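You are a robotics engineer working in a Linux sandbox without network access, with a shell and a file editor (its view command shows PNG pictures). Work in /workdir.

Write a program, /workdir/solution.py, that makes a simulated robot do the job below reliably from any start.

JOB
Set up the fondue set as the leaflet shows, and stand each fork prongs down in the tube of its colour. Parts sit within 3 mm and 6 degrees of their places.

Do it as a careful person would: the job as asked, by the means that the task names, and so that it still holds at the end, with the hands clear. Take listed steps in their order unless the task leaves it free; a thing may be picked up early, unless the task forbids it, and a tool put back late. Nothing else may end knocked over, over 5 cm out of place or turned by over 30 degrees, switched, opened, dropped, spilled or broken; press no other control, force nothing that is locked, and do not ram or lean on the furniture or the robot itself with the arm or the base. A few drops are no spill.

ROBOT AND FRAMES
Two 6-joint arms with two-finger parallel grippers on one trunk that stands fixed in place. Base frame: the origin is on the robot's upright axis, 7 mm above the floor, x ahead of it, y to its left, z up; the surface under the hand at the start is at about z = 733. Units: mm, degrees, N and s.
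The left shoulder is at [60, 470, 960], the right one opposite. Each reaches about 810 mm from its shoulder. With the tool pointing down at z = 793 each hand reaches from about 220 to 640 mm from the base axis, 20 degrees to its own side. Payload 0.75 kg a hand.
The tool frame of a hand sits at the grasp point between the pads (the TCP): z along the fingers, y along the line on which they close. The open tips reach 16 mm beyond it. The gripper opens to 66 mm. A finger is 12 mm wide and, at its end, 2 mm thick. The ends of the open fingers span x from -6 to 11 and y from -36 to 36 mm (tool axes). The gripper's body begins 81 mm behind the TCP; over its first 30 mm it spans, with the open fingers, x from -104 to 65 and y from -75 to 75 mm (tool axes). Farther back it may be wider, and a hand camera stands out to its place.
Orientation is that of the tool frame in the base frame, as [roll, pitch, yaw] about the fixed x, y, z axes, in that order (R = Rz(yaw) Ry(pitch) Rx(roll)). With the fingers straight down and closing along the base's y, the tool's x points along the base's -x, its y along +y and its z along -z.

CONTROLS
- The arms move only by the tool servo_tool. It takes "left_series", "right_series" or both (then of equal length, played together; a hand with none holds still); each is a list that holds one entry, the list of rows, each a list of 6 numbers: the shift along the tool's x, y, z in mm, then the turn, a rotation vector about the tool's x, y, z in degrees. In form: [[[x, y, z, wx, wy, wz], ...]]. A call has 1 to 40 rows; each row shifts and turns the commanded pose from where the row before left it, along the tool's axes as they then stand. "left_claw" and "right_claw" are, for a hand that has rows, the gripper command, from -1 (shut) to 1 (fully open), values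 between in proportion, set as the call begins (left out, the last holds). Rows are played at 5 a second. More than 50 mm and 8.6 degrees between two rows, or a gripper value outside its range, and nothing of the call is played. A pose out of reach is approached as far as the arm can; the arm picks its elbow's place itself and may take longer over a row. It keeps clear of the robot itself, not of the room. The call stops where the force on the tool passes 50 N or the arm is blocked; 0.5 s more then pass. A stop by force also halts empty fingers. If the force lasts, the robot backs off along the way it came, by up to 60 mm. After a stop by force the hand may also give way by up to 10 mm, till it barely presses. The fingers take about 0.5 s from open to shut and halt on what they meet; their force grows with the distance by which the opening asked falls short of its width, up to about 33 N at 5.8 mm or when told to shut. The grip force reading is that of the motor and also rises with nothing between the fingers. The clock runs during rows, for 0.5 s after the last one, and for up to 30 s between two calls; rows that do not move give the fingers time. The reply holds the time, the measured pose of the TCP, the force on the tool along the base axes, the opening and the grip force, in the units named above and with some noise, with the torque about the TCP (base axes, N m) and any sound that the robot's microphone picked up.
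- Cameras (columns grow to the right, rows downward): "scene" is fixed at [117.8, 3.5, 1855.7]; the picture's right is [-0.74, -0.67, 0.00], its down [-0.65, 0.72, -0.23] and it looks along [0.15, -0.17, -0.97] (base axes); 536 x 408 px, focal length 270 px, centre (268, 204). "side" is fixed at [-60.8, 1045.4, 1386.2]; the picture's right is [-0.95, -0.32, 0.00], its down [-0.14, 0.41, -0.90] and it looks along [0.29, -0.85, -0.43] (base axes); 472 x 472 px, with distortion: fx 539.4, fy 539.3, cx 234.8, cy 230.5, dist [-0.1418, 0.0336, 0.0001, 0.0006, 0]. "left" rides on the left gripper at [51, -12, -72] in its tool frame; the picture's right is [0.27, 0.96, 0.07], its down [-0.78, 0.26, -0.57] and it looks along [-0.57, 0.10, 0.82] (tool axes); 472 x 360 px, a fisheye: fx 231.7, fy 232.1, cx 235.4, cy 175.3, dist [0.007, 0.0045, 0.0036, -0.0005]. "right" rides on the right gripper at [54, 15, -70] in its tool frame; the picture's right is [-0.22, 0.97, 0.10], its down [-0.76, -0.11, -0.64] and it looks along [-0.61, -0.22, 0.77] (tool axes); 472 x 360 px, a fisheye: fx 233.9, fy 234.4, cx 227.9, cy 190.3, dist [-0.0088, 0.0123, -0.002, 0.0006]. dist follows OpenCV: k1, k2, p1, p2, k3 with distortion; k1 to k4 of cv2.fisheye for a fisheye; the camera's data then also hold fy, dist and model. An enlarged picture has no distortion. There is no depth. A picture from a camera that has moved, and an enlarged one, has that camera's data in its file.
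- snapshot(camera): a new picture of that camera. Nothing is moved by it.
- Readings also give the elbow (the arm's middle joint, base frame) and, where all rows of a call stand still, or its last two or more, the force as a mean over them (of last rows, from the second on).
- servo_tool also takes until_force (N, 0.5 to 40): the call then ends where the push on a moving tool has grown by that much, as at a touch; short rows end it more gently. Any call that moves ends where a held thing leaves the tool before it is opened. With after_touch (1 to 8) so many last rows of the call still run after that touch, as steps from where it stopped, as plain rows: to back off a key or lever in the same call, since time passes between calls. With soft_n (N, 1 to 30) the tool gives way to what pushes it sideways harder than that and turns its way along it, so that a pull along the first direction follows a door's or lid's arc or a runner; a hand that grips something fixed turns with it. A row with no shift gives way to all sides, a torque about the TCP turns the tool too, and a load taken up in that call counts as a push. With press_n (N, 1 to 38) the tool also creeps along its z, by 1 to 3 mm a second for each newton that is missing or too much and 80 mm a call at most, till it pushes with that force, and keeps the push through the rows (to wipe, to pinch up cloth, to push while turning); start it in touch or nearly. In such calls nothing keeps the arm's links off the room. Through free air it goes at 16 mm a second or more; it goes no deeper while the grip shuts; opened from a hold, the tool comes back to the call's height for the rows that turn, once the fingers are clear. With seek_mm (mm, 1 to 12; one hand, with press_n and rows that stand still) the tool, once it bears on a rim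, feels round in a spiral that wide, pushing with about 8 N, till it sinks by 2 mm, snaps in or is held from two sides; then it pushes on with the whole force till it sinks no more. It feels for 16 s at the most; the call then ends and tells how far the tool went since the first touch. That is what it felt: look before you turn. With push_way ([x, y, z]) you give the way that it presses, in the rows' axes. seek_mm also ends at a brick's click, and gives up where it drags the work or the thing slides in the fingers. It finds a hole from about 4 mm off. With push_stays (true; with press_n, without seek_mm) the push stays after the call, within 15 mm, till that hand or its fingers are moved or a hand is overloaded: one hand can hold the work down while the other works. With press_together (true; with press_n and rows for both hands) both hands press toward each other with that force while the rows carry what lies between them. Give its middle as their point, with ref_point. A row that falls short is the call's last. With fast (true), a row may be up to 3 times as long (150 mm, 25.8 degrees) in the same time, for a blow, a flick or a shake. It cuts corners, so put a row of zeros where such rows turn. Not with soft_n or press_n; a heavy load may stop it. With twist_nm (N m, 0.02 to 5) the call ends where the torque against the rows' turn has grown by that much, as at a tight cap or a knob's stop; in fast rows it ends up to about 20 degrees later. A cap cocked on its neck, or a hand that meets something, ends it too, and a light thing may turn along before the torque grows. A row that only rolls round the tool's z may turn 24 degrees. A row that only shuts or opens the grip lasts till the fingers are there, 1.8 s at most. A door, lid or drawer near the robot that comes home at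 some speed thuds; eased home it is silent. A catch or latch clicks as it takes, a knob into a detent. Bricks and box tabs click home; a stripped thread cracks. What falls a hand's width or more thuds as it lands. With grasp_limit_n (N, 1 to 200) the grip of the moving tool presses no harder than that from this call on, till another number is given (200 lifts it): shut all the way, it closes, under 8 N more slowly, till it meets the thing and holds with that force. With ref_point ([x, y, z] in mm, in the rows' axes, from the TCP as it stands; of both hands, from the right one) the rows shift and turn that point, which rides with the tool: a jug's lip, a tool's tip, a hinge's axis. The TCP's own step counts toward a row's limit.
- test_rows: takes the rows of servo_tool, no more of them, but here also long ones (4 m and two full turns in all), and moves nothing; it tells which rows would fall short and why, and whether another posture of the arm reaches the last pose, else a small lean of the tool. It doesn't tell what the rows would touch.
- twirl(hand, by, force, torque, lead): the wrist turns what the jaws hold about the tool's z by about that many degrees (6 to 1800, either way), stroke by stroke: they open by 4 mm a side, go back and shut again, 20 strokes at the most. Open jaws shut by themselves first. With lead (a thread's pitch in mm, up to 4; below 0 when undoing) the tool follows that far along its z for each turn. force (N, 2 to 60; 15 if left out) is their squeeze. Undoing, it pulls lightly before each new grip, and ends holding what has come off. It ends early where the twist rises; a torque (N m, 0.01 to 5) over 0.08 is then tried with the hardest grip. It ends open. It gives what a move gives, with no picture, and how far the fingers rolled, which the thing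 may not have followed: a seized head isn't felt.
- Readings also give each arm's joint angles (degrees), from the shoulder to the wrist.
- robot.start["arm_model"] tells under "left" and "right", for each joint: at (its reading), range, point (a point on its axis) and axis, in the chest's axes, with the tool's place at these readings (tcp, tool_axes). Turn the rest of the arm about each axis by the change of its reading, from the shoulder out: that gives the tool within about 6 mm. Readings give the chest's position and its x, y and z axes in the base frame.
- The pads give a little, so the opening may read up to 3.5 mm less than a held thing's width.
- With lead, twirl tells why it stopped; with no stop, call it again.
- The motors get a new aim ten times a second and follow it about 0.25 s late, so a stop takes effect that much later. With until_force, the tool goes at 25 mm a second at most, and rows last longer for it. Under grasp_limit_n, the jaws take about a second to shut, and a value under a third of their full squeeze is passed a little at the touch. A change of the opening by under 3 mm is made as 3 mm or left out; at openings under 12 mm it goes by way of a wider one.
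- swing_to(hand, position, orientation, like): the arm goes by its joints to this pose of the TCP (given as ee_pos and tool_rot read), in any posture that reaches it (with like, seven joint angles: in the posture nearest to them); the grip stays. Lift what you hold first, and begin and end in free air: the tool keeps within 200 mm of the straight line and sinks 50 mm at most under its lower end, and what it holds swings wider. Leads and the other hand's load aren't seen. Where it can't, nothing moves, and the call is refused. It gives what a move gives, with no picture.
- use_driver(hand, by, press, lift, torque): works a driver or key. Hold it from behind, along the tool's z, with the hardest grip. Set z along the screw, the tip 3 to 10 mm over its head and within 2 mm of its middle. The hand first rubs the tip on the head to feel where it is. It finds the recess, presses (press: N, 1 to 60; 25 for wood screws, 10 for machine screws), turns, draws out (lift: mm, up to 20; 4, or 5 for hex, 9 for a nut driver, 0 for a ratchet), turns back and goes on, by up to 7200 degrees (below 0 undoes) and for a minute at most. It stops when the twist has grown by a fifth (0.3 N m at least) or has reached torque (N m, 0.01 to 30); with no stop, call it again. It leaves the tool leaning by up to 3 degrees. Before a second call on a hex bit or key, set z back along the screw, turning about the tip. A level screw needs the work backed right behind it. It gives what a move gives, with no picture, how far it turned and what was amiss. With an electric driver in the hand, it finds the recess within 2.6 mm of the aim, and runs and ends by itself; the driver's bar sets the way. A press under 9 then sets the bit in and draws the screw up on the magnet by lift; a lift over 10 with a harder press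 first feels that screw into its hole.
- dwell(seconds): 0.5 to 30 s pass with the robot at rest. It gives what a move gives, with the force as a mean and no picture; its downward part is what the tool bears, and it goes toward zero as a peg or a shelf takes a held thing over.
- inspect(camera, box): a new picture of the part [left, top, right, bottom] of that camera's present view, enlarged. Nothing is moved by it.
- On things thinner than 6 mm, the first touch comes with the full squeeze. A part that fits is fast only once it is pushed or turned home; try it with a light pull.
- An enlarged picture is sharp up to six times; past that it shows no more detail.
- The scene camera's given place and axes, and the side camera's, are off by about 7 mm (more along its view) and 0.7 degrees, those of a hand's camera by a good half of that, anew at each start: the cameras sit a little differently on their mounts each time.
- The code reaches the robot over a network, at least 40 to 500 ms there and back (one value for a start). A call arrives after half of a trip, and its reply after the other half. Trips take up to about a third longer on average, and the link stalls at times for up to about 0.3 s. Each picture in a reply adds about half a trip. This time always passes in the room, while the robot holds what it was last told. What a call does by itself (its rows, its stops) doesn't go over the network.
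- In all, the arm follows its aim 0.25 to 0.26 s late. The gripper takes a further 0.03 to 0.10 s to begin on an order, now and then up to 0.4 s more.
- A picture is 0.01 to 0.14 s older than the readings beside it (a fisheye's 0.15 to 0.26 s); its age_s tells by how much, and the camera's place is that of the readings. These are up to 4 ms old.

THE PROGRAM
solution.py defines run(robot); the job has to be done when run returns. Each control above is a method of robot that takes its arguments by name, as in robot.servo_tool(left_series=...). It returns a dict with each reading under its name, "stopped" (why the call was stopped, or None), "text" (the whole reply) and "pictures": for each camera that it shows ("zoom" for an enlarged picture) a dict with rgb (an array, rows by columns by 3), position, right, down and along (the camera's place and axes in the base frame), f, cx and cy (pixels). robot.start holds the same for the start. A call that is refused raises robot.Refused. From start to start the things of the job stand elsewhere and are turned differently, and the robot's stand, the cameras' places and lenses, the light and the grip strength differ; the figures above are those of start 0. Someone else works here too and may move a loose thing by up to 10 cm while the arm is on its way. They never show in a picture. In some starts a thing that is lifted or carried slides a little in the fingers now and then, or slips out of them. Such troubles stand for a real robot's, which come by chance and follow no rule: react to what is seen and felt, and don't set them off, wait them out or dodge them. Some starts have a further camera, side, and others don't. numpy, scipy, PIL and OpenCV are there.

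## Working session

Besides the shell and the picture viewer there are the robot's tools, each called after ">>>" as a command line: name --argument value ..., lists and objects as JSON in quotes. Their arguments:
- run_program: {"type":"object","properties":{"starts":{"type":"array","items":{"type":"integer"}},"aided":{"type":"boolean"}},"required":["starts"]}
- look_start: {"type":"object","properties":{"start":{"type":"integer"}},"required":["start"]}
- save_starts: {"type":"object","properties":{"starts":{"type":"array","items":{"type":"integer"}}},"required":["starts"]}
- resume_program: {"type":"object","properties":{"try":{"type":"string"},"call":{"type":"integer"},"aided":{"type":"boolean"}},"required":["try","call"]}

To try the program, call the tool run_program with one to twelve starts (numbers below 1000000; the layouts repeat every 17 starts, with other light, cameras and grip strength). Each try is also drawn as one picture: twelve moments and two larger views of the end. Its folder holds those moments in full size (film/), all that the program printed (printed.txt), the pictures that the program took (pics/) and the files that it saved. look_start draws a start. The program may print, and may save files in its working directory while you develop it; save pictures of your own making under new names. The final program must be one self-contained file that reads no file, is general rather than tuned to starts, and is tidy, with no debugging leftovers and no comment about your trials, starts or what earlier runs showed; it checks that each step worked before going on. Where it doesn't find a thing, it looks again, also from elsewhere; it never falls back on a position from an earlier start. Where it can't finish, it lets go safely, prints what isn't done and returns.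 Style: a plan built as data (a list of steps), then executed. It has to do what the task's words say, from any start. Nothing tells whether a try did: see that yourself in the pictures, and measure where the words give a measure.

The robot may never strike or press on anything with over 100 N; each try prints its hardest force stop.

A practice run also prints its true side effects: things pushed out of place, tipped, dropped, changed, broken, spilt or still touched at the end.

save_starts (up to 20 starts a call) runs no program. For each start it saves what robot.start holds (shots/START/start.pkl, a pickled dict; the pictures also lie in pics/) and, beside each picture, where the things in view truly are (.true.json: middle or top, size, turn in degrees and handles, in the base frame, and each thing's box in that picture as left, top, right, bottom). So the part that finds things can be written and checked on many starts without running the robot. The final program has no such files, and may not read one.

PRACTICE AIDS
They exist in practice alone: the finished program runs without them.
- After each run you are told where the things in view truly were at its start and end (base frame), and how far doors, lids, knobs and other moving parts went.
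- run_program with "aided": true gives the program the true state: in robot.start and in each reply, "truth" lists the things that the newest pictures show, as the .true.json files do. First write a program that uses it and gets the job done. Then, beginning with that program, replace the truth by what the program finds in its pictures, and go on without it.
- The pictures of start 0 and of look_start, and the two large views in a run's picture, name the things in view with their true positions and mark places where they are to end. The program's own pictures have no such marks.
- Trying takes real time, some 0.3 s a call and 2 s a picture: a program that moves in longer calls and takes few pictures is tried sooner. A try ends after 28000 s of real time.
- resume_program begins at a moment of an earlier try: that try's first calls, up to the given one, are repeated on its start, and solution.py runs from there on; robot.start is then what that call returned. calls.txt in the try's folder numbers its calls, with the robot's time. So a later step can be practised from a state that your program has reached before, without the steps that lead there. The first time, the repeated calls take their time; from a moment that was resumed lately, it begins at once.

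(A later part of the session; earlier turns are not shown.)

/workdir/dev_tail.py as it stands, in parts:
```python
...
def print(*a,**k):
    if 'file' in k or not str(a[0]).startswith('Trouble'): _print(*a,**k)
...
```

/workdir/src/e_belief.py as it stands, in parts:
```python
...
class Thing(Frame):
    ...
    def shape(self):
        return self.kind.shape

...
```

```bash
cd /workdir && cat src/i_plan.py; cat dev_tail.py show.sh fin.sh lg.sh
```

```text
# ---------------------------------------------------------------------------
# Planning: grasps, places to set a thing down, routes and viewpoints
# ---------------------------------------------------------------------------

AMPLE = 45.0        # more room than this doesn't count
HOVER = 45.0        # how high over a grasp the hand comes and goes
RELEASE = 12.0      # how far the fingers open to let go
REACH = 703.0       # how far from a shoulder the slab's seat may lie
ELBOW_ROOM = 12.0   # how much more room the other arm is given than things are


def room(obstacles, points, radii=0.0):
    """For each row of points, the least room between them and the obstacles (shapes with their poses)."""
    spots, radii = points.reshape(-1, 3), np.broadcast_to(radii, points.shape[:-1]).ravel()
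    least, columns = np.full(len(spots), AMPLE), np.ascontiguousarray(spots.T)
    for shape, place in obstacles:
        corners, near = apply(place, shape.corners), np.ones(len(spots), bool)
        for values, low, high in zip(columns, corners.min(0) - AMPLE, corners.max(0) + AMPLE):
            near &= (values + radii > low) & (values - radii < high)
        if near.any():
            least[near] = np.minimum(least[near], shape.distance(apply(inverse(place), spots[near])) - radii[near])
    return least.reshape(points.shape[:-1]).min(-1)


def crowding(spare):
    return 2.5 * (1 - np.minimum(spare / 14, 1)) ** 2


def cheapest_few(costs, count):
    """The flat indices of the lowest costs, as far as these are finite."""
    return np.argsort(costs, None)[:min(count, np.isfinite(costs).sum())]


def carried(poses, points):
    """The points as they lie for each of the poses."""
    return points @ poses[:, :3, :3].transpose(0, 2, 1) + poses[:, None, :3, 3]


@dataclass
class Move:
    """One pick and place. The thing is gripped as if it were turned by spin, which leaves it as it was."""
    cost: float
    arm: Arm
    grasp: Grasp
    spin: np.ndarray
    spot: np.ndarray        # where it is set down for another grasp, if it can't go to its place at once
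    track: tuple = ()       # the places that it passes, if it is dragged there


class Planner:
    def __init__(self, world):
        self.world = world
        self.ground = None

    def mark_ground(self):
        """Notes the outline round the things as they first lie: within it there is surely table."""
        points = np.vstack([apply(inverse(self.world.table.pose) @ thing.pose, thing.kind.points)
                            for thing in self.world.others() if thing is not self.world.leaflet])
        self.ground = cv2.convexHull(points[:, :2].astype(np.float32))

    def obstacles(self, apart=None):
        return [(thing.shape, thing.pose) for thing in self.world.others(apart)]

    def clearance(self, arm, tools, opening, apart=None, load=None):
        """The room that the arm, with a load at its pose in the hand, has to things and to the table."""
        points, radii = hand_points(round(opening))
        if load:
            points = np.vstack([points, apply(load.local, load.kind.points)])
            radii = np.pad(radii, (0, len(load.kind.points)))
        points, links = carried(tools, points), arm.links_at(tools)
        things, other = self.obstacles(apart), self.world.other_arm(arm).claim()
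        around = np.min([room(things + [(MOUNT, HERE)], points, radii), room(things, links, ARM_RADIUS),
                         room(other, points, radii + ELBOW_ROOM), room(other, links, ARM_RADIUS + ELBOW_ROOM)], 0)
        return around, (points[..., 2] - radii).min(1) - self.world.table.pose[2, 3]

    @staticmethod
    def effort(arm, tools, rise, mass, slack=0.0):
        """The strain at poses of the tool and at a height over them; fingers that don't close level add to it."""
        low, high = arm.joints_for(tools), arm.joints_for(shift(z=rise) @ tools)
        return (np.maximum(strain(low, slack), strain(high, slack + 2))
                + burden(low, mass) + 15 * tools[..., 2, 1] ** 2)

    def grasp_costs(self, arm, thing, place, costs, rise=HOVER):
        """Adds to the cost of each grasp its cost at a place, in one row for each spin."""
        kind = thing.kind
        tools = place @ kind.turns[:, None] @ kind.grips
        costs = costs + self.effort(arm, tools, rise, kind.mass)
        costs[costs > np.sort(costs, 0)[:12][-1]] = np.inf
        openings = np.array([grasp.opening for grasp in kind.grasps])
        for opening in np.unique(openings):
            chosen = np.isfinite(costs) & (openings == opening)
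            if chosen.any():
                around, over = self.clearance(arm, tools[chosen], opening, thing)
                around = np.minimum(around, self.clearance(arm, shift(z=rise) @ tools[chosen], opening, thing)[0] - 5)
                points, radii = hand_points(round(opening))
                own = room([(kind.shape, place)], carried(tools[chosen], points), radii)
                costs[chosen] += np.where((around > 0.2) & (over > -2) & (own > 1),
                                          crowding(around) - 0.7 * np.minimum(over, 0), np.inf)
        return costs

    @staticmethod
    def blindness(arm, kind):
        """For each grasp, a cost for how little of the held part the hand's camera sees, and how nearly edge on."""
        places = np.linalg.inv(kind.grips)
        if kind.slender:
            return 25.0 * ~arm.faces(places[:, :3, 3])
        eye = arm.camera.local[:3, 3]
        shares = np.array([(arm.faces(points) & ~whole_fingers(round(grasp.width)).hides(points, eye)).mean()
                           for grasp, points in zip(kind.grasps, carried(places, thin_out(kind.points, 10)))])
        elevations = unit(carried(kind.grips, eye[None])[:, 0] - kind.points[:, 2].max() * UP)[:, 2]
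        return 4 * (1 - shares / shares.max()) ** 2 + 7 * kind.level * np.maximum(1 - elevations / 0.42, 0) ** 2

    def move_for(self, thing, target, rise, shunned=()):
        """The best way to bring a thing to its target, or else to a place from which that can be done."""
        kind, picks, puts, moves = thing.kind, {}, {}, []
        own = np.array([grasp.cost + 1.5 * sum(grasp is other for other in shunned) for grasp in kind.grasps])
        for arm in self.world.arms:
            picks[arm] = self.grasp_costs(arm, thing, thing.pose, own)
            puts[arm] = self.grasp_costs(arm, thing, target, self.blindness(arm, kind), rise).min(0)
            moves.append(self.cheapest(arm, kind, picks[arm] + puts[arm]))
        if min(move.cost for move in moves) > 6:
            starts, ends = {arm: picks[arm].min(0) for arm in picks}, {arm: puts[arm] + own for arm in puts}
            lies_flat = kind.thin and thing.parent is self.world.table and thing.local[2, 3] < 4
            for spot in self.spots(thing, (starts, ends), 32 if lies_flat else 8):
                onward = 4 + min(self.grasp_costs(arm, thing, spot, ends[arm]).min() for arm in ends)
                for arm, costs in picks.items():
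                    usable = np.where(np.isfinite(starts[arm]), onward, np.inf)
                    downs = self.grasp_costs(arm, thing, shift(z=5 * kind.thin) @ spot, usable)
                    moves.append(self.cheapest(arm, kind, costs + downs.min(0), spot))
                    if lies_flat and tilt_of(spot) > 3:
                        moves += itertools.islice(self.drags(arm, thing, spot, costs[:, None] + downs - RISKY), 1)
        best = min(moves, key=lambda move: move.cost)
        if np.isinf(best.cost):
            raise Trouble(f"there is no way to grip the {thing.name} and to put it in its place")
        return best

    @staticmethod
    def raised(kind, grasp):
        """A grasp of a flat, round thing, turned about the far edge until the near one is well off the table."""
        x, y, _ = apply(grasp.at, TIPS)
        hinge = turn(2, math.degrees(math.atan2(y, x))) @ shift(kind.points[:, 0].min())
        return hinge @ turn(1, -16) @ inverse(hinge) @ grasp.at

    def drags(self, arm, thing, spot, costs):
        """The ways, best first, to drag a raised thing to where it is propped up; costs are for each pair of spins."""
        kind = thing.kind
        firsts, lasts = (place @ kind.turns[:, None] @ kind.grips for place in (thing.pose, spot))
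        ways, heights = lasts - firsts[:, None], lasts[..., 2, :3] @ TIPS + lasts[..., 2, 3]
        costs = costs + np.linalg.norm(ways[..., 3], axis=-1) / 80 + 2 * np.linalg.norm(ways[..., 1], axis=-1) ** 2
        costs[:, (heights < spot[2, 3] + 1) | [grasp.firm for grasp in kind.grasps]] = np.inf
        for bow, index in itertools.product((0, 60, -60, 130, -130), cheapest_few(costs, 6)):
            first, last, k = np.unravel_index(index, costs.shape)
            grasp, start, place = kind.grasps[k], thing.pose @ kind.turns[first], spot @ kind.turns[last]
            end = flat(*place[:2, 3], start[2, 3], yaw_of(place))
            track = (shift(*bow * unit(np.cross((end - start)[:3, 3], UP))) @ blend(start, end, 0.5), end)
            corners = np.array([start, *track]) @ self.raised(kind, grasp)
            tools = np.array([blend(a, b, share) for a, b in zip(corners, corners[1:]) for share in np.r_[1:9] / 8])
            if (arm.allows(arm.joints_for(tools)).all()
                    and room(self.obstacles(thing), carried(tools @ inverse(grasp.at), kind.points[::4])).min() > 3
                    and self.clearance(arm, tools, grasp.width, thing)[0].min() > 3):
                yield Move(costs[first, last, k] + abs(bow) / 60, arm, grasp, kind.turns[first], place, track)

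    def slab_move(self):
        """A move that slides the slab nearer, if it lies beyond reach."""
        slab, arms = self.world.slab, self.world.arms
        places = np.array([HERE, *(polar(45, angle) for angle in range(0, 360, 10))]) @ slab.pose
        reaches = np.min([np.linalg.norm((places @ SEAT - arm.shoulder)[:, :2, 3], axis=1) for arm in arms], 0)
        if reaches[0] < REACH:
            return None
        around = [(thing.shape, thing.pose) for thing in self.world.others(slab) if thing.parent is not slab]
        spot = places[np.argmin(reaches / 10 + crowding(room(around, carried(places, SLAB.points))))]
        return self.slide_for(slab, spot)

    def slide_for(self, thing, spot):
        """The best way, if there is one, to slide a thing to a spot that is close by."""
        own = np.array([grasp.cost for grasp in thing.kind.grasps])
        best = min((self.cheapest(arm, thing.kind, self.grasp_costs(arm, thing, thing.pose, own), spot)
                    for arm in self.world.arms), key=lambda move: move.cost)
        return best if np.isfinite(best.cost) else None

    @staticmethod
    def cheapest(arm, kind, costs, spot=None):
        spin, k = np.unravel_index(costs.argmin(), costs.shape)
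        return Move(costs[spin, k], arm, kind.grasps[k], kind.turns[spin], spot)

    def flat_places(self, kind, width):
        """Poses in which a thing lies on the table."""
        rest, corners = kind.rests[0], self.ground[:, 0]
        period, middle = kind.period if tilt_of(rest) < 45 else 360, apply(rest, kind.shape.middle)
        grid = map(np.arange, corners.min(0), corners.max(0), (15 if width > 50 else 25, 25))
        return [self.world.table.pose @ flat(x, y, 0, yaw) @ shift(*-middle[:2]) @ rest
                for x, y in itertools.product(*grid)
                if cv2.pointPolygonTest(self.ground, (float(x), float(y)), True) > 0.12 * width + 8
                for yaw in np.arange(0, period or 1, 20)]

    @staticmethod
    def propped_places(kind, width, prop, corner):
        """Poses in which a thin round thing leans on a block's edge or corner, so that fingers can reach below it."""
        (*extent, height), radius, outline, places = corner, width / 2, kind.points[:, :2], []
        for middle in itertools.product(range(-240, 241, 10), repeat=2):
            if 13 < radius - norm(np.maximum(np.abs(middle) - extent, 0)) < 36:
                borne = outline[(np.abs(outline + middle) < extent).all(1)]
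                x, y = -unit(borne.mean(0))
                slope = height / (radius - (borne @ (x, y)).max())
                at = flat(*middle, radius * slope, math.degrees(math.atan2(y, x))) @ turn(1, math.degrees(slope))
                places += [prop.pose @ at @ turn(2, yaw) for yaw in np.arange(0, kind.period, 12)]
        return places

    def free_places(self, thing):
        """Poses in which a thing can be set down, and a cost for how tight or awkward each one is."""
        world, kind, corners, found = self.world, thing.kind, self.ground[:, 0], []
        width, points = np.ptp(apply(kind.rests[0], kind.points)[:, :2], axis=0).min(), thin_out(kind.points, 15)
        inward = unit(np.diff(corners, axis=0, append=corners[:1])[:, ::-1] * [-1, 1])
        choices = [(self.flat_places(kind, width), None, RISKY * kind.thin)]
        choices += [(self.propped_places(kind, width, prop, corner), prop, cost)
                    for prop, corner, cost in ((world.slab, SLAB_CORNER, 0), (world.block, BLOCK_CORNER, 6))
                    if kind.thin and prop.located]
        for choice, prop, cost in choices:
            beside = [(other.shape, other.pose) for other in world.others(thing) if other is not prop] + [(MOUNT, HERE)]
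            for places in np.array_split(np.reshape(choice, (-1, 4, 4)), len(choice) // 500 + 1):
                outlines = carried(places, points)
                overhang = ((corners * inward).sum(1) - outlines[..., :2] @ inward.T).max((1, 2), initial=0)
                space = room(beside, outlines)
                if prop:
                    space = np.minimum(space, room(self.obstacles(thing), outlines + 20 * UP))
                costs = cost + 2 * (1 - space / AMPLE) ** 2 + (overhang / 35) ** 2
                keep = (space > 12) & (overhang < 0.3 * width + 4)
                found.append((places[keep], costs[keep]))
        return [np.concatenate(column) for column in zip(*found)]

    def spots(self, thing, moves, count):
        """Free places that promise easy moves, each move given as the costs of the grasps for each arm."""
        kind, (places, bounds) = thing.kind, self.free_places(thing)
        grips = kind.turns[:, None] @ kind.grips
        lying = kind.rests[0] @ grips
        spins, grasps = np.nonzero((lying[..., 2, 2] < -0.3) & (np.abs(lying[..., 2, 1]) < 0.1))
        for move in moves:
            least = np.full(len(places), np.inf)
            for arm, costs in move.items():
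                usable = np.isin(grasps, cheapest_few(costs, 16))
                for spin, grasp in zip(spins[usable], grasps[usable]):
                    efforts = self.effort(arm, places @ grips[spin, grasp], HOVER, kind.mass)
                    least = np.minimum(least, costs[grasp] + efforts)
            bounds += least
        chosen = []
        while len(chosen) < count and np.isfinite(bounds).any():
            chosen.append(places[bounds.argmin()])
< truncated lines 250-285 >
...hand to the goal: by the joints, or for a level load turning about the upright."""
        start = arm.hand.pose
        path = arm.joints + shares[:, None] * (arm.joints_for(goal) - arm.joints)
        found = [np.array([arm.tool_at(q) for q in path])]
        if arm.held and arm.held.kind.level:
            x, y, z = (np.array([start[:3, 3], goal[:3, 3]]) - arm.shoulder[:3, 3]).T
            first, last = np.c_[np.hypot(x, y), np.degrees(np.arctan2(y, x)), z]
            twist = yaw_of(goal @ inverse(start))
            for angle in (twist - math.copysign(360, twist), twist):
                found.insert(0, np.array([
                    pose((arm.shoulder @ polar(*(first + share * (last - first))))[:3, 3],
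                         (turn(2, share * angle) @ blend(start, turn(2, -twist) @ goal, share))[:3, :3])
                    for share in shares]))
        return found

    def doubt(self, arm):
        """By how many millimetres the hand may be off against the things."""
        return math.sqrt(np.trace(self.world.belief.doubt(arm.hand, self.world.slab)[:3, :3]))

    def route(self, arm, goal):
        """Joint readings, one for each row, that lead the hand and its load to the goal with room to spare."""
        steps, wanted, tried = np.linspace(0, 1, 31), min(20 + 1.5 * self.doubt(arm), AMPLE - 1), []
        timings = [t ** 2 * (3 - 2 * t) for t in (steps, np.clip(1.6 * steps - 0.35, 0, 1))]
        for way in (way for shares in timings for way in self.ways(arm, goal, shares)):
            outward = unit((way[:, :3, 3] - arm.shoulder[:3, 3]) * [1, 1, 0])
            for rise, draw in sorted(itertools.product((0, 25, 55, 95, 150, 220, 300), (0, 60, 140)), key=sum):
                tools = way.copy()
                tools[:, :3, 3] += np.sin(np.pi * steps)[:, None] * (rise * UP - draw * outward)
                path = arm.joints_for(tools)
                if not arm.allows(path).all() or np.abs(np.diff(path, axis=0)).max() > 30:
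                    continue
                spare = np.minimum(*self.clearance(arm, tools, max(arm.opening, arm.claw), arm.held, arm.held))
                away = np.linalg.norm(tools[:, None, :3, 3] - tools[[0, -1], :3, 3], axis=2)
                need = np.minimum((spare[[0, -1]] - 1.5 + 0.25 * away).min(1), wanted)
                if (spare >= need).all():
                    return self.paced(arm, tools, path)
                tried.append(((spare - np.minimum(need, 6)).min(), len(tried), tools, path))
        if not tried or max(tried)[0] < 0:
            raise NoWay(f"the {arm.side} arm finds no free way")
        return self.paced(arm, *max(tried)[2:])

    @staticmethod
    def paced(arm, tools, path):
        gaps = np.array([gap(a, b) for a, b in zip(tools, tools[1:])])
        efforts = np.max([gaps[:, 0], 5.5 * gaps[:, 1], 4.5 * np.abs(np.diff(path, axis=0)).max(1)], 0) / arm.pace
        marks = np.r_[0, np.cumsum(efforts + 1e-6)]
        return np.transpose([np.interp(eased(int(marks[-1]) + 1) * marks[-1], marks, q) for q in path.T])

    def viewpoints(self, arm, points, distances, seen_from=(), apart=None, along=np.zeros(3)):
        """Poses of the hand from which its camera sees the points. The best come first: those that are
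        unlike the ones it has had, and that look along a given line."""
        aim = shift(*points.mean(0))
        tools = np.array([aim @ turn(2, heading) @ turn(1, 180 - lean) @ turn(2, roll) @ shift(20, 0, -distance)
                          for lean in (10, 25, 40, 55, 68) for heading in range(0, 360, 20)
                          for roll in range(-120, 121, 40) for distance in distances])
        joints = arm.joints_for(tools)
        costs = strain(joints) + burden(joints, 0) + np.abs(joints - arm.joints).max(1) / 150
        costs += np.linalg.norm(tools[:, :3, 3] - aim[:3, 3], axis=1) / 150
        costs += 8 * (1 - abs(tools[:, :3, 2] @ along)) ** 2
        for other in seen_from:
            costs += 4 * np.exp(-np.linalg.norm((joints - other) * [1, 1, 1, 1, 1.5, 0.6], axis=1) / 50)
        best = cheapest_few(costs, 150)
        if not len(best):
            return []
        spare = np.minimum(*self.clearance(arm, shift(z=-1.5 * self.doubt(arm)) @ tools[best], arm.claw))
        best, obstacles = best[spare > 30][:60], self.obstacles(apart) + self.world.other_arm(arm).body()
        for k in best:
            eye = (tools[k] @ arm.camera.local)[:3, 3]
            hidden = [shape.hides(apply(inverse(at), points), apply(inverse(at), eye)) for shape, at in obstacles]
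            costs[k] += 8 * np.any(hidden, 0).mean()
        return tools[best[np.argsort(costs[best])]]

# ======== dev instrumentation ========
import time, traceback, pickle, os
np.set_printoptions(precision=1,suppress=True,linewidth=200)
LOG=open('log.txt','w'); G={'truth':[], 'n':0,'clock':0,'t0':time.time(),'call':0,'shots':[]}
def log(*a): print('%5.0f #%d'%(G['clock'],G['call']),*a,file=LOG,flush=True)
class Spy:
    def __init__(s,r): s.r=r; s.start=r.start; s.Refused=r.Refused
    def __getattr__(s,n):
        def f(**k):
            r=getattr(s.r,n)(**k); G['call']+=1; G['clock']=r.get('clock',G['clock']); G['reply']=r
            if r.get('truth'): G['truth']=r['truth']
            if r.get('stopped'): log('STOPPED',*[r[s+k] for s in('left','right') if s in r['stopped'] for k in('_wrist_force','_joint angles','_opening')])
            for line in r.get('text','').split('\n'):
                if any(w in line.lower() for w in('sound','thud','click','heard')): log('SOUND',line[:150])
            return r
        return f
def wrapm(cls,name,after=None,before=None):
    old=getattr(cls,name)
    def new(*a,**k):
        if before: before(*a,**k)
        r=old(*a,**k)
        if after: after(r,*a,**k)
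        return r
    setattr(cls,name,staticmethod(new) if isinstance(cls.__dict__[name],staticmethod) else new)
def sd(w,a,b): return np.sqrt(np.diag(w.belief.doubt(a,b)))
def _pre(w,shot,thing,jolt=None,news=True,margin=0): G['pre']=shot.back@thing.pose
def _meas(fit,w,shot,thing,jolt=None,news=True,margin=0):
    G["w"]=w
    if not shot.arm and jolt is None and (thing.parent is w.table or thing.parent is w.slab and fit.length>600): return
    if not hasattr(shot,'n'): G['n']+=1; shot.n=G['n']; shot.out=np.ascontiguousarray((255*(shot.image.rgb[...,::-1]/255.)**.7).astype('u1'))
    if not shot.arm:
        mv=gap(G['pre'],shot.back@thing.pose); G.setdefault('top',[]).append('%s%s %.2f/%d%s'%(thing.name.split()[-1 if not thing.colour else 0][:4],'*'*thing.seated,fit.score,fit.length,' MOVED %.1f %.1f'%mv if sum(mv)>.01 else ''))
        draw(shot.out,w,shot,thing,(0,0,255) if fit.score>SEEN else (255,0,255)); return
    c=shift(*thing.shape.middle); d=unstep(inverse(G['pre']@c)@fit.at@c)
    log('   pic',shot.n,thing.name,'score %.2f len %d'%(fit.score,fit.length),'d',d,'' if fit.score>SEEN else 'MISS')
    if fit.length>0:
        draw(shot.out,w,shot,thing,(0,0,255) if fit.score>SEEN else (255,0,255)); cv2.imwrite('o%03d.jpg'%shot.n,shot.out,[1,85])
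    if KEEP and shot.arm: G['shots'].append(dict(n=shot.n,name=thing.name,kind=thing.kind.name,pic=dict(rgb=shot.image.rgb,f=shot.image.f,cx=shot.image.centre[0]+.5,cy=shot.image.centre[1]+.5),at=shot.back@thing.pose,pre=G['pre'],score=fit.score,hand=shot.back@shot.arm.hand.pose,opening=shot.arm.opening,held=shot.arm.held is thing,table=shot.back@w.table.pose,others=[(t.kind.name,shot.back@t.pose) for t in w.others(thing)]))
KEEP=False
wrapm(World,'measure',_meas,_pre)
def true_rel(w,thing):
    """truth of a thing (nearest of its kind) relative to the true slab, next to the belief"""
    T=G['truth']; sl=[t for t in T if t['name']=='slate slab']; c=apply(thing.pose,CENTRE[thing.kind.name]); C=[t for t in T if NAMES.get(t['name']) is thing.kind]
    if sl: G['slab']=flat(*sl[0]['centre'],sl[0]['yaw'])@shift(z=-43.5)
    if not C or 'slab' not in G: return ''
    t=min(C,key=lambda t:norm(c-t['centre'])); rel=apply(inverse(G['slab']),t['centre'])
    return 'true %s yaw %.0f tilt %s belief-true %s'%(rel,wrap(t['yaw']-yaw_of(G['slab'])),t['tilt'],apply(inverse(w.slab.pose),c)-rel)
def _look(r,w,arm,points,things,most=2):
    th=things[-1][0]; log('  ',th.name,'tilt %.1f'%tilt_of(th.pose),true_rel(w,th),*(['inhand',th.local[:3,3],'sd',sd(w,th,w.slab)[:3]] if th is arm.held and th.kind is FORK else []))
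wrapm(World,'look',_look)
wrapm(World,'find',lambda r,w,sh,se,th:log('find',th.name,(th.middle,round(tilt_of(th.pose)),true_rel(w,th)) if th.located else 'NOT FOUND'))
def _srv(shot,w):
    log('survey',', '.join(G.pop('top',[])))
    if hasattr(shot,'n'): cv2.imwrite('s%03d.jpg'%shot.n,shot.out,[1,80])
wrapm(World,'survey',_srv)
def _ins(r,k,step): log('DONE',step.part.name,'error %.2f'%step.error(),unstep(inverse(step.place)@step.part.local),true_rel(k.world,step.part))
wrapm(Worker,'install',_ins)
wrapm(Worker,'find_mount',lambda f,k,arm:log('mount',k.world.belief.mean[arm.camera.index]))
wrapm(Worker,'calibrate',lambda r,k,arm:log('calib',arm.side,'off',k.world.belief.mean[arm.offsets],'base',k.world.belief.mean[arm.base.index],'cam',k.world.belief.mean[arm.camera.index],'sd',sd(k.world,arm.hand,k.world.slab)))
wrapm(Planner,'move_for',lambda m,p,th,*a,**k:log('MOVE',th.name,m.arm.side,'cost %.1f'%m.cost,'grasp',[g is m.grasp for g in th.kind.grasps].index(True),'final' if m.spot is None else apply(m.spot,th.shape.middle),'DRAG'*bool(m.track),'real %.0f'%(time.time()-G['t0'])))
def _str(r,arm,tool,*a,**k): log('     straight err',arm.hand.pose[:3,3]-tool[:3,3],'%.1f'%gap(arm.hand.pose,tool)[1],'open',arm.opening)
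wrapm(Arm,'straight',_str)
def _crp(r,arm,tool,point,*a,**k): log('     creep err',apply(arm.hand.pose,point)-apply(tool,point),'%.1f'%gap(arm.hand.pose,tool)[1],'sl',''.join('-0+'[int(round(v))+1] for v in arm.slack),'open',arm.opening)
wrapm(Arm,'creep',_crp)
wrapm(Arm,'grip',lambda r,arm,o,*a,**k:log('   grip',o,'->',arm.opening,G['reply'][arm.side+'_grip_force']))
G['moves']=[]
wrapm(Arm,'regain',None,lambda arm:log('REGAIN',arm.side,arm.friction.mean.T.ravel()))
def _fb(arm,path,free=True): G['mv']=dict(side=arm.side,q0=arm.joints.copy(),goal=path[-1],rows=len(path),free=free,s0=arm.slack.copy())
def _fa(r,arm,path,free=True):
    fr=chain(arm.joints); lev=np.zeros(6)
    if arm.held and arm.mass: m=apply(fr[-1]@arm.held.local,arm.held.shape.middle); lev=np.array([np.cross(m-f[:3,3],UP)@f[:3,k] for f,k in zip(fr,JOINT_AXES)])
    G['moves'].append(dict(G['mv'],q=arm.joints.copy(),cmd=arm.command.copy(),slack=arm.slack.copy(),held=arm.held.kind.name if arm.held and arm.mass else '',lev=lev,F=np.r_[G['reply'][arm.side+'_wrist_force'],G['reply'][arm.side+'_moment']],call=G['call']))
wrapm(Arm,'follow',_fa,_fb)
wrapm(Worker,'travel',lambda r,k,arm,tool:log('   travel',arm.side,'err',arm.hand.pose[:3,3]-tool[:3,3],'q',np.round(arm.joints).astype(int),'open',arm.opening))
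wrapm(Worker,'entered',lambda r,th,t,d:log('   entered',r,'%.1f %.1f'%(apply(th.pose-t,th.kind.sole)[:,2].max(),norm(apply(th.pose-t,d*UP)[:2]))))
wrapm(Arm,'sink',lambda r,arm,tool,point,*a:log('   sink',arm.offset(tool,point)))
wrapm(Arm,'hover',lambda r,arm,tool,point,h,*a,**k:log('   hover',h,arm.offset(tool,point)))
_init=Trouble.__init__
def dump(w,name):
    fr=[w.table,w.overhead]+w.things+[f for a in w.arms for f in(a.base,a.hand,a.camera)]; ix=lambda f:next((i for i,g in enumerate(fr) if g is f),None)
    pickle.dump(dict(mean=w.belief.mean,cov=w.belief.covariance,frames=[(ix(f.parent),f.nominal,getattr(f,'seated',0)) for f in fr],arms=[dict(joints=a.joints,opening=a.opening,claw=a.claw,parked=a.parked,held=ix(a.held)) for a in w.arms],ground=G.get('ground')),open(name,'wb'))
wrapm(Planner,'mark_ground',lambda r,p:G.update(ground=p.ground))
def _ti(s,*a):
    log('TROUBLE',*a); _init(s,*a)
    if 'w' in G: dump(G['w'],'state%d.pkl'%G['call'])
Trouble.__init__=_ti
_run=run
def run(robot):
    pickle.dump({k:v for k,v in robot.start.items()},open('start.pkl','wb'))
    try: (experiment if 'experiment' in globals() else _run)(Spy(robot))
    except Exception: log(traceback.format_exc()); print(traceback.format_exc()[-160:])
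    final(); log('END real %.0f'%(time.time()-G['t0']))
    pickle.dump(G['moves'],open('moves.pkl','wb'))
    if KEEP: pickle.dump(G['shots'],open('shots.pkl','wb'))
_print=print
def print(*a,**k):
    if 'file' in k or not str(a[0]).startswith('Trouble'): _print(*a,**k)
_mk=make_plan
def make_plan(w,t): G['plan']=_mk(w,t); return G['plan']
def final():
    w=G.get('w')
    for st in G.get('plan',[]):
        if st.part: log('FINAL',st.part.name,'tries',st.tries,'error %.2f'%st.error(),true_rel(w,st.part))
wrapm(Planner,'hoist',lambda h,p,arm:len(h)>1 and log('HOIST',h[1][:3,3]-h[0][:3,3],'burden %.1f'%burden(arm.joints,arm.mass)))
#!/bin/bash
# show.sh RUN START FROM TO [exclude-regex] [width]
awk -v a=$3 -v b=$4 '{n=substr($2,2)+0; if(n>=a&&n<=b)print}' runs/$1_start$2/log.txt | grep -v -E "${5:-creep|hover}" | sed -E 's/^ *[0-9]+ //; s/ +/ /g; s/\[ /[/g; s/ \]/]/g; s/belief-true/b-t/; s/score //' | cut -c1-${6:-130}
#!/bin/bash
# true end poses against targets (aided runs)
python3 - $1 <<'P'
import sys,glob,re,numpy as np
T={'cup':((-52,-26,-16),-15),'tin':((-45,0,-9),None),'cover':((-38,-26,3),15),'ring':((-45,0,56),None),'caquelon':((-84.3,0,92),0)}
for f in sorted(glob.glob('runs/%s_start*/log.txt'%sys.argv[1]),key=lambda f:int(re.search(r'start(\d+)',f)[1])):
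    out=[];n=0
    for l in open(f):
        if 'FINAL' not in l: continue
        n+=1; m=re.search(r'(\w+) tries (\d) error (\S+) true \[(.*?)\] yaw (\S+)',l)
        if m and m[1] in T:
            p,y=T[m[1]]; t=np.array(m[4].split(),float); yaw=float(m[5])
            if y is not None:
                r={'cup':(0,-27),'cover':(0,-27),'caquelon':(-39.3,0)}[m[1]]; c,s=np.cos(np.radians(yaw)),np.sin(np.radians(yaw)); d=np.hypot(t[0]-(c*r[0]-s*r[1])+45,t[1]-(s*r[0]+c*r[1]))
                out.append('%s %.1f/%.1f/%+.0f(%s)'%(m[1][:3],d,np.hypot(*(t-p)[:2]),yaw-y,m[3][1:]))
            else: out.append('%s %.1f'%(m[1][:3],np.hypot(*(t-p)[:2])))
    print(re.search(r'start(\d+)',f)[1],n,' '.join(out))
P
#!/bin/bash
# short view of the logs of a run
for d in runs/$1_start*; do echo "== ${d##*start}: $(grep END $d/log.txt | tr -s ' ') $(grep -E 'TROUBLE|SOUND|Error|NOT FOUND' $d/log.txt | sed -E 's/^ *[0-9]+ //; s/TROUBLE (the )?//; s/ arm was stopped \(stopped in row/ stop/; s/\((left|right) hand\): (the)?//; s/\(the readings.*//; s/held thing left the tool.*/slip/; s/force on the tool.*/force/; s/ +/ /g' | cut -c1-60 | head -${2:-12} | tr '\n' ';')"; echo "   $(grep -o -E '[a-z]+\*? [0-9./]+ MOVED [0-9. ]+' $d/log.txt | awk '$4>3||/\*/{printf "%s %s/%s; ",$1,$4,$5}' | cut -c1-120) $(grep DONE $d/log.txt | sed -E 's/.*DONE (burner |fuel |stove |iron )?(...).*error ([0-9.]+).*/\2 \3/' | awk '$2>0.45{printf "%s %s ",$1,$2}') offers+$(grep -c -E 'hover (8.5|20.5|12.5|25.5|11.5|9.5|72.5)' $d/log.txt | awk '{print $1-12}')"; done
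```

```bash
cd /workdir && grep -n "MOVE red" runs/042_start55/log.txt; tail -n 140 runs/042_start55/log.txt | grep -v -E "creep" | sed -E 's/^ *[0-9]+ //; s/ +/ /g; s/\[ /[/g; s/ \]/]/g; s/belief-true/b-t/; s/score //' | cut -c1-170 | head -90
```

```text
1181: 1274 #895 MOVE red fork left cost 4.2 grasp 16 [338.1  75.6 736.5]  real 1296
1213: 1330 #923 MOVE red fork right cost 0.2 grasp 3 final  real 1335
#922 red fork tilt 90.4 true [-183.1 -277.6 5.5] yaw -167 tilt 90 b-t [0.2 0.8 -1.4]
#923 MOVE red fork right cost 0.2 grasp 3 final real 1335
#924 travel right err [-3.1 -1.9 -2.3] q [60 43 78 5 47 -21] open 23.2
#926 pic 245 red fork 0.76 len 193 d [0.7 0.1 -1.9 -0.1 0.1 -0.1] 
#926 red fork tilt 90.3 true [-183.1 -277.6 5.5] yaw -167 tilt 90 b-t [-0.9 0.5 -1.1]
#928 hover 13 [-0. 1.1 12.9]
#930 pic 246 red fork 0.87 len 164 d [0.2 -0.1 -0.1 0.1 0. -0.1] 
#930 red fork tilt 90.3 true [-183.1 -277.6 5.5] yaw -167 tilt 90 b-t [-0.9 0.6 -1.]
#932 hover 4 [-0.9 0.2 3.7]
#933 sink [-0.2 0.7 0.7]
#934 grip 0 -> 11.2 24.7
#935 straight err [1.5 2.5 2.9] 0.4 open 11.2
#937 pic 247 red fork 1.05 len 100 d [-1.5 -1.2 -1.3 -0.3 0.6 -1.4] 
#937 red fork tilt 89.9 true [-187. -276. 54.5] yaw -16 tilt 91 b-t [-1.6 0.5 -3.1] inhand [-147.1 -1.3 62.] sd [2.7 1.1 0.3]
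#938 travel right err [1.4 -0.1 0.] q [59 13 114 -77 86 -48] open 11.2
#939 travel left err [0.7 1. -0.4] q [-38 42 69 -80 56 -21] open 23.2
#941 pic 248 slab 0.55 len 936 d [0.2 0.1 -0.2 0. 0. -0.] 
#941 slab tilt 0.2 true [-0. 0. 43.5] yaw 0 tilt 0 b-t [-0. 0. 0.]
#942 pic 249 red fork 0.91 len 99 d [0.6 0.5 0.1 0.2 -0.3 0.9] 
#942 red fork tilt 0.5 true [111.9 -66.6 215.5] yaw -103 tilt 1 b-t [-0.8 1.8 -0.7] inhand [-147.4 -0.4 60.9] sd [2.6 1. 0.3]
#943 pic 250 slab 0.56 len 803 d [0.2 0. -0.3 0. -0. 0.1] 
#943 pic 250 red fork 0.78 len 273 d [-0.4 2.8 -0.1 2.4 1.7 -1.3] 
#943 red fork tilt 2.4 true [111.9 -66.6 215.5] yaw -103 tilt 1 b-t [1.8 1.4 -0.7]
#944 pic 251 slab 0.00 len 0 d [-0. -0. 0. 0. 0. 0.] MISS
#944 pic 251 red fork 0.00 len 0 d [0. 0. 0. 0. 0. 0.] MISS
#944 red fork tilt 2.4 true [111.9 -66.6 215.5] yaw -103 tilt 1 b-t [1.8 1.4 -0.7] inhand [-146.3 6.3 63.8] sd [1.2 1.5 0.8]
#946 hover 77 [1.1 0.6 78.4]
#948 pic 252 red fork 0.94 len 95 d [2. -2.3 0.1 -2.1 -2.7 1.2] 
#948 red fork tilt 3.3 true [110.1 -67.3 198.5] yaw -102 tilt 3 b-t [-0.7 -0.1 -0.8] inhand [-148.3 0.2 57.6] sd [2.5 1. 0.3]
#949 pic 253 slab 0.57 len 787 d [0.1 -0. -0.1 0. -0. 0.1] 
#949 pic 253 red fork 0.77 len 288 d [-2.1 2.2 0.1 1.9 2.5 -1.3] 
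#949 red fork tilt 0.7 true [110.1 -67.3 198.5] yaw -102 tilt 3 b-t [1.7 1.2 -0.8]
#950 pic 254 slab 0.00 len 0 d [-0. 0. 0. 0. 0. 0.] MISS
#950 pic 254 red fork 0.00 len 0 d [0. -0. 0. 0. 0. 0.] MISS
#950 red fork tilt 0.7 true [110.1 -67.3 198.5] yaw -102 tilt 3 b-t [1.7 1.2 -0.8] inhand [-146.2 5.7 63.4] sd [1.2 1.5 0.9]
#951 hover 72.5 [-0.1 -0.2 72.7]
#955 sink [5.6 -0.2 69.1]
#956 hover 77 [-0.9 -0.5 76.2]
#958 pic 255 red fork 0.96 len 96 d [3.3 -1.9 -0. -1.7 -3.7 1.4] 
#958 red fork tilt 4.0 true [110.8 -69.2 196.5] yaw -103 tilt 4 b-t [-0.3 -0.4 -0.1] inhand [-149.1 0.5 54.3] sd [2.5 1. 0.3]
#959 pic 256 slab 0.58 len 780 d [0.1 -0. -0.1 0. -0. 0.] 
#959 pic 256 red fork 0.78 len 291 d [-2.2 2.3 -0.2 2. 2.4 -1.2] 
#959 red fork tilt 1.1 true [110.8 -69.2 196.5] yaw -103 tilt 4 b-t [2.3 1.1 -0.4]
#960 pic 257 slab 0.00 len 0 d [-0. -0. 0. 0. 0. 0.] MISS
#960 pic 257 red fork 0.00 len 0 d [0. 0. 0. 0. 0. 0.] MISS
#960 red fork tilt 1.1 true [110.8 -69.2 196.5] yaw -103 tilt 4 b-t [2.3 1.1 -0.4] inhand [-147.4 6.3 60.3] sd [1.2 1.5 0.8]
#966 hover 72.5 [-0.1 -0.1 72.5]
#970 sink [3.4 -0.5 68.7]
#971 hover 77 [-0.2 -0. 77.6]
#973 pic 258 red fork 0.93 len 95 d [3.9 -1.4 0.3 -1.2 -3.8 1.7] 
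#973 red fork tilt 4.2 true [110.5 -68.3 198.5] yaw -102 tilt 3 b-t [-0.4 -0.8 -0.1] inhand [-150. 2.5 50.2] sd [2.5 1. 0.3]
#974 pic 259 slab 0.57 len 790 d [0.2 0. -0. 0. -0. 0.] 
#974 pic 259 red fork 0.79 len 287 d [-2.7 2.2 -0.5 2. 2.9 -1.2] 
#974 red fork tilt 1.3 true [110.5 -68.3 198.5] yaw -102 tilt 3 b-t [2.2 1.2 -0.7]
#975 pic 260 slab 0.00 len 0 d [0. 0. -0. 0. 0. 0.] MISS
#975 pic 260 red fork 0.00 len 0 d [-0. 0. 0. 0. 0. 0.] MISS
#975 red fork tilt 1.3 true [110.5 -68.3 198.5] yaw -102 tilt 3 b-t [2.2 1.2 -0.7] inhand [-148.3 8.1 57.7] sd [1.1 1.4 0.8]
#980 hover 72.5 [-0.4 0.4 71.7]
#988 sink [1.9 0.9 3.9]
#990 pic 261 red fork 0.74 len 95 d [4.9 -2.3 0.4 -2.4 -4.7 -0.3] 
#990 red fork tilt 4.8 true [105.1 -68.4 124.5] yaw -104 tilt 4 b-t [-0.4 -2.8 -0.4] inhand [-151.2 1.1 45.2] sd [2.6 1. 0.3]
#991 pic 262 slab 0.56 len 742 d [-0.1 -0. -0.1 0. 0. 0.] 
#991 pic 262 red fork 0.65 len 214 d [-4.5 1.4 0.6 1.1 4. -0.3] 
#991 red fork tilt 0.8 true [105.1 -68.4 124.5] yaw -104 tilt 4 b-t [2.1 0.8 -0.]
#992 pic 263 slab 0.00 len 0 d [0. -0. -0. 0. 0. 0.] MISS
#992 pic 263 red fork 0.00 len 0 d [-0. -0. -0. 0. 0. 0.] MISS
#992 red fork tilt 0.8 true [105.1 -68.4 124.5] yaw -104 tilt 4 b-t [2.1 0.8 -0.] inhand [-147.9 4.6 55.8] sd [0.9 1. 0.3]
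#992 entered True 5.1 5.4
#997 hover 2 [2.8 4.1 3.]
#998 sink [1.3 3.7 0.8]
#1000 hover 3.5 [1.2 2.4 4.3]
#1001 sink [1.3 2.8 0.2]
#1002 grip 23.5 -> 23.6 0.1
#1003 SOUND heard: thud
#1003 straight err [0. 0.1 -1.5] 0.3 open 23.6
#1005 pic 264 slab 0.56 len 782 d [0. -0. -0. 0. -0. 0.] 
#1005 pic 264 red fork 0.08 len 264 d [-9.2 -7. 0.1 5.6 -6.9 -4.8] MISS
#1005 red fork tilt 0.2 true [109. -26.5 119.5] yaw -105 tilt 3 b-t [-0.1 -39.4 -0.]
#1006 pic 265 slab 0.63 len 133 d [-0.3 -0.1 -0.3 -0.1 0. -0.] 
#1006 pic 265 red fork 0.75 len 72 d [-10.3 4.7 1.3 4.2 -7.5 27.3] 
#1006 red fork tilt 7.5 true [109. -26.5 119.5] yaw -105 tilt 3 b-t [4.2 -27.4 0.3]
#1006 DONE red fork error 0.38 [6. 5.3 0.8 -3. -7.7 -78.] true [109. -26.5 119.5] yaw -105 tilt 3 b-t [4.2 -27.4 0.3]
#1018 survey slab 0.66/1445, leaf 0.62/1720, caqu* 0.72/1333, ring* 0.60/519, rest 0.68/1137, bloc 0.61/549, cove* 0.77/60, cup* 0.67/69, tin* 0.00/0, red* 0.41/169, yell
#1018 FINAL burner cup tries 1 error 0.51 true [-53.1 -25.8 27.5] yaw -17 tilt 0 b-t [-0.8 0.4 -0.3]
#1018 FINAL fuel tin tries 1 error 0.09 true [-44.4 -0.4 34.5] yaw 95 tilt 0 b-t [-0.9 0.7 -0.3]
#1018 FINAL burner cover tries 1 error 0.33 true [-38.8 -26.3 46.5] yaw 15 tilt 0 b-t [-0.1 -0. -0.9]
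#1018 FINAL stove leg tries 1 error 0.04 true [-44.3 65.9 61.5] yaw -66 tilt 0 b-t [-0.8 0.1 -0.8]
#1018 FINAL stove leg tries 1 error 0.04 true [-102. -33.5 61.5] yaw -20 tilt 0 b-t [-0.2 0.5 -0.9]
#1018 FINAL stove leg tries 1 error 0.05 true [12.8 -32.6 61.5] yaw -161 tilt 0 b-t [-0.5 -0.2 -0.5]
#1018 FINAL iron ring tries 1 error 0.20 true [-43.5 0. 99.5] yaw 120 tilt 0 b-t [-1. 0.1 -0.7]
```

```bash
cd /workdir && ls runs/042_start55 | grep -v -E '^[os][0-9]+\.jpg' ; ls runs/042_start55/pics | wc -l; ls runs/042_start55/pics | tail -5; sed -n 955,962p runs/042_start55/calls.txt | cut -c1-250; df -h . | tail -1
```

```text
calls.txt
film
film.png
log.txt
moves.pkl
pics
printed.txt
solution.py
start.pkl
806
995_zoom.png
996_zoom.json
996_zoom.png
997_zoom.json
997_zoom.png
955 1380.4 s servo_tool
956 1382.2 s servo_tool
957 1383.3 s dwell
958 1383.4 s inspect
959 1384.2 s inspect
960 1384.9 s inspect
961 1386.2 s servo_tool
962 1387.1 s servo_tool
/dev/vda        252G   15G   67G  19% /
```

```bash
cd /workdir && python3 -c "
import cv2,numpy as np
ims=[cv2.imread('runs/042_start55/o%03d.jpg'%n) for n in (250,256,262)]
print([i.shape for i in ims])
h=700
ims=[cv2.resize(i,(int(i.shape[1]*h/i.shape[0]),h),interpolation=cv2.INTER_CUBIC) for i in ims]
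cv2.imwrite('/tmp/a.jpg',np.hstack([i[:,i.shape[1]//2-230:i.shape[1]//2+230] for i in ims]))
"
```

```text
[(472, 472, 3), (472, 472, 3), (472, 472, 3)]
```

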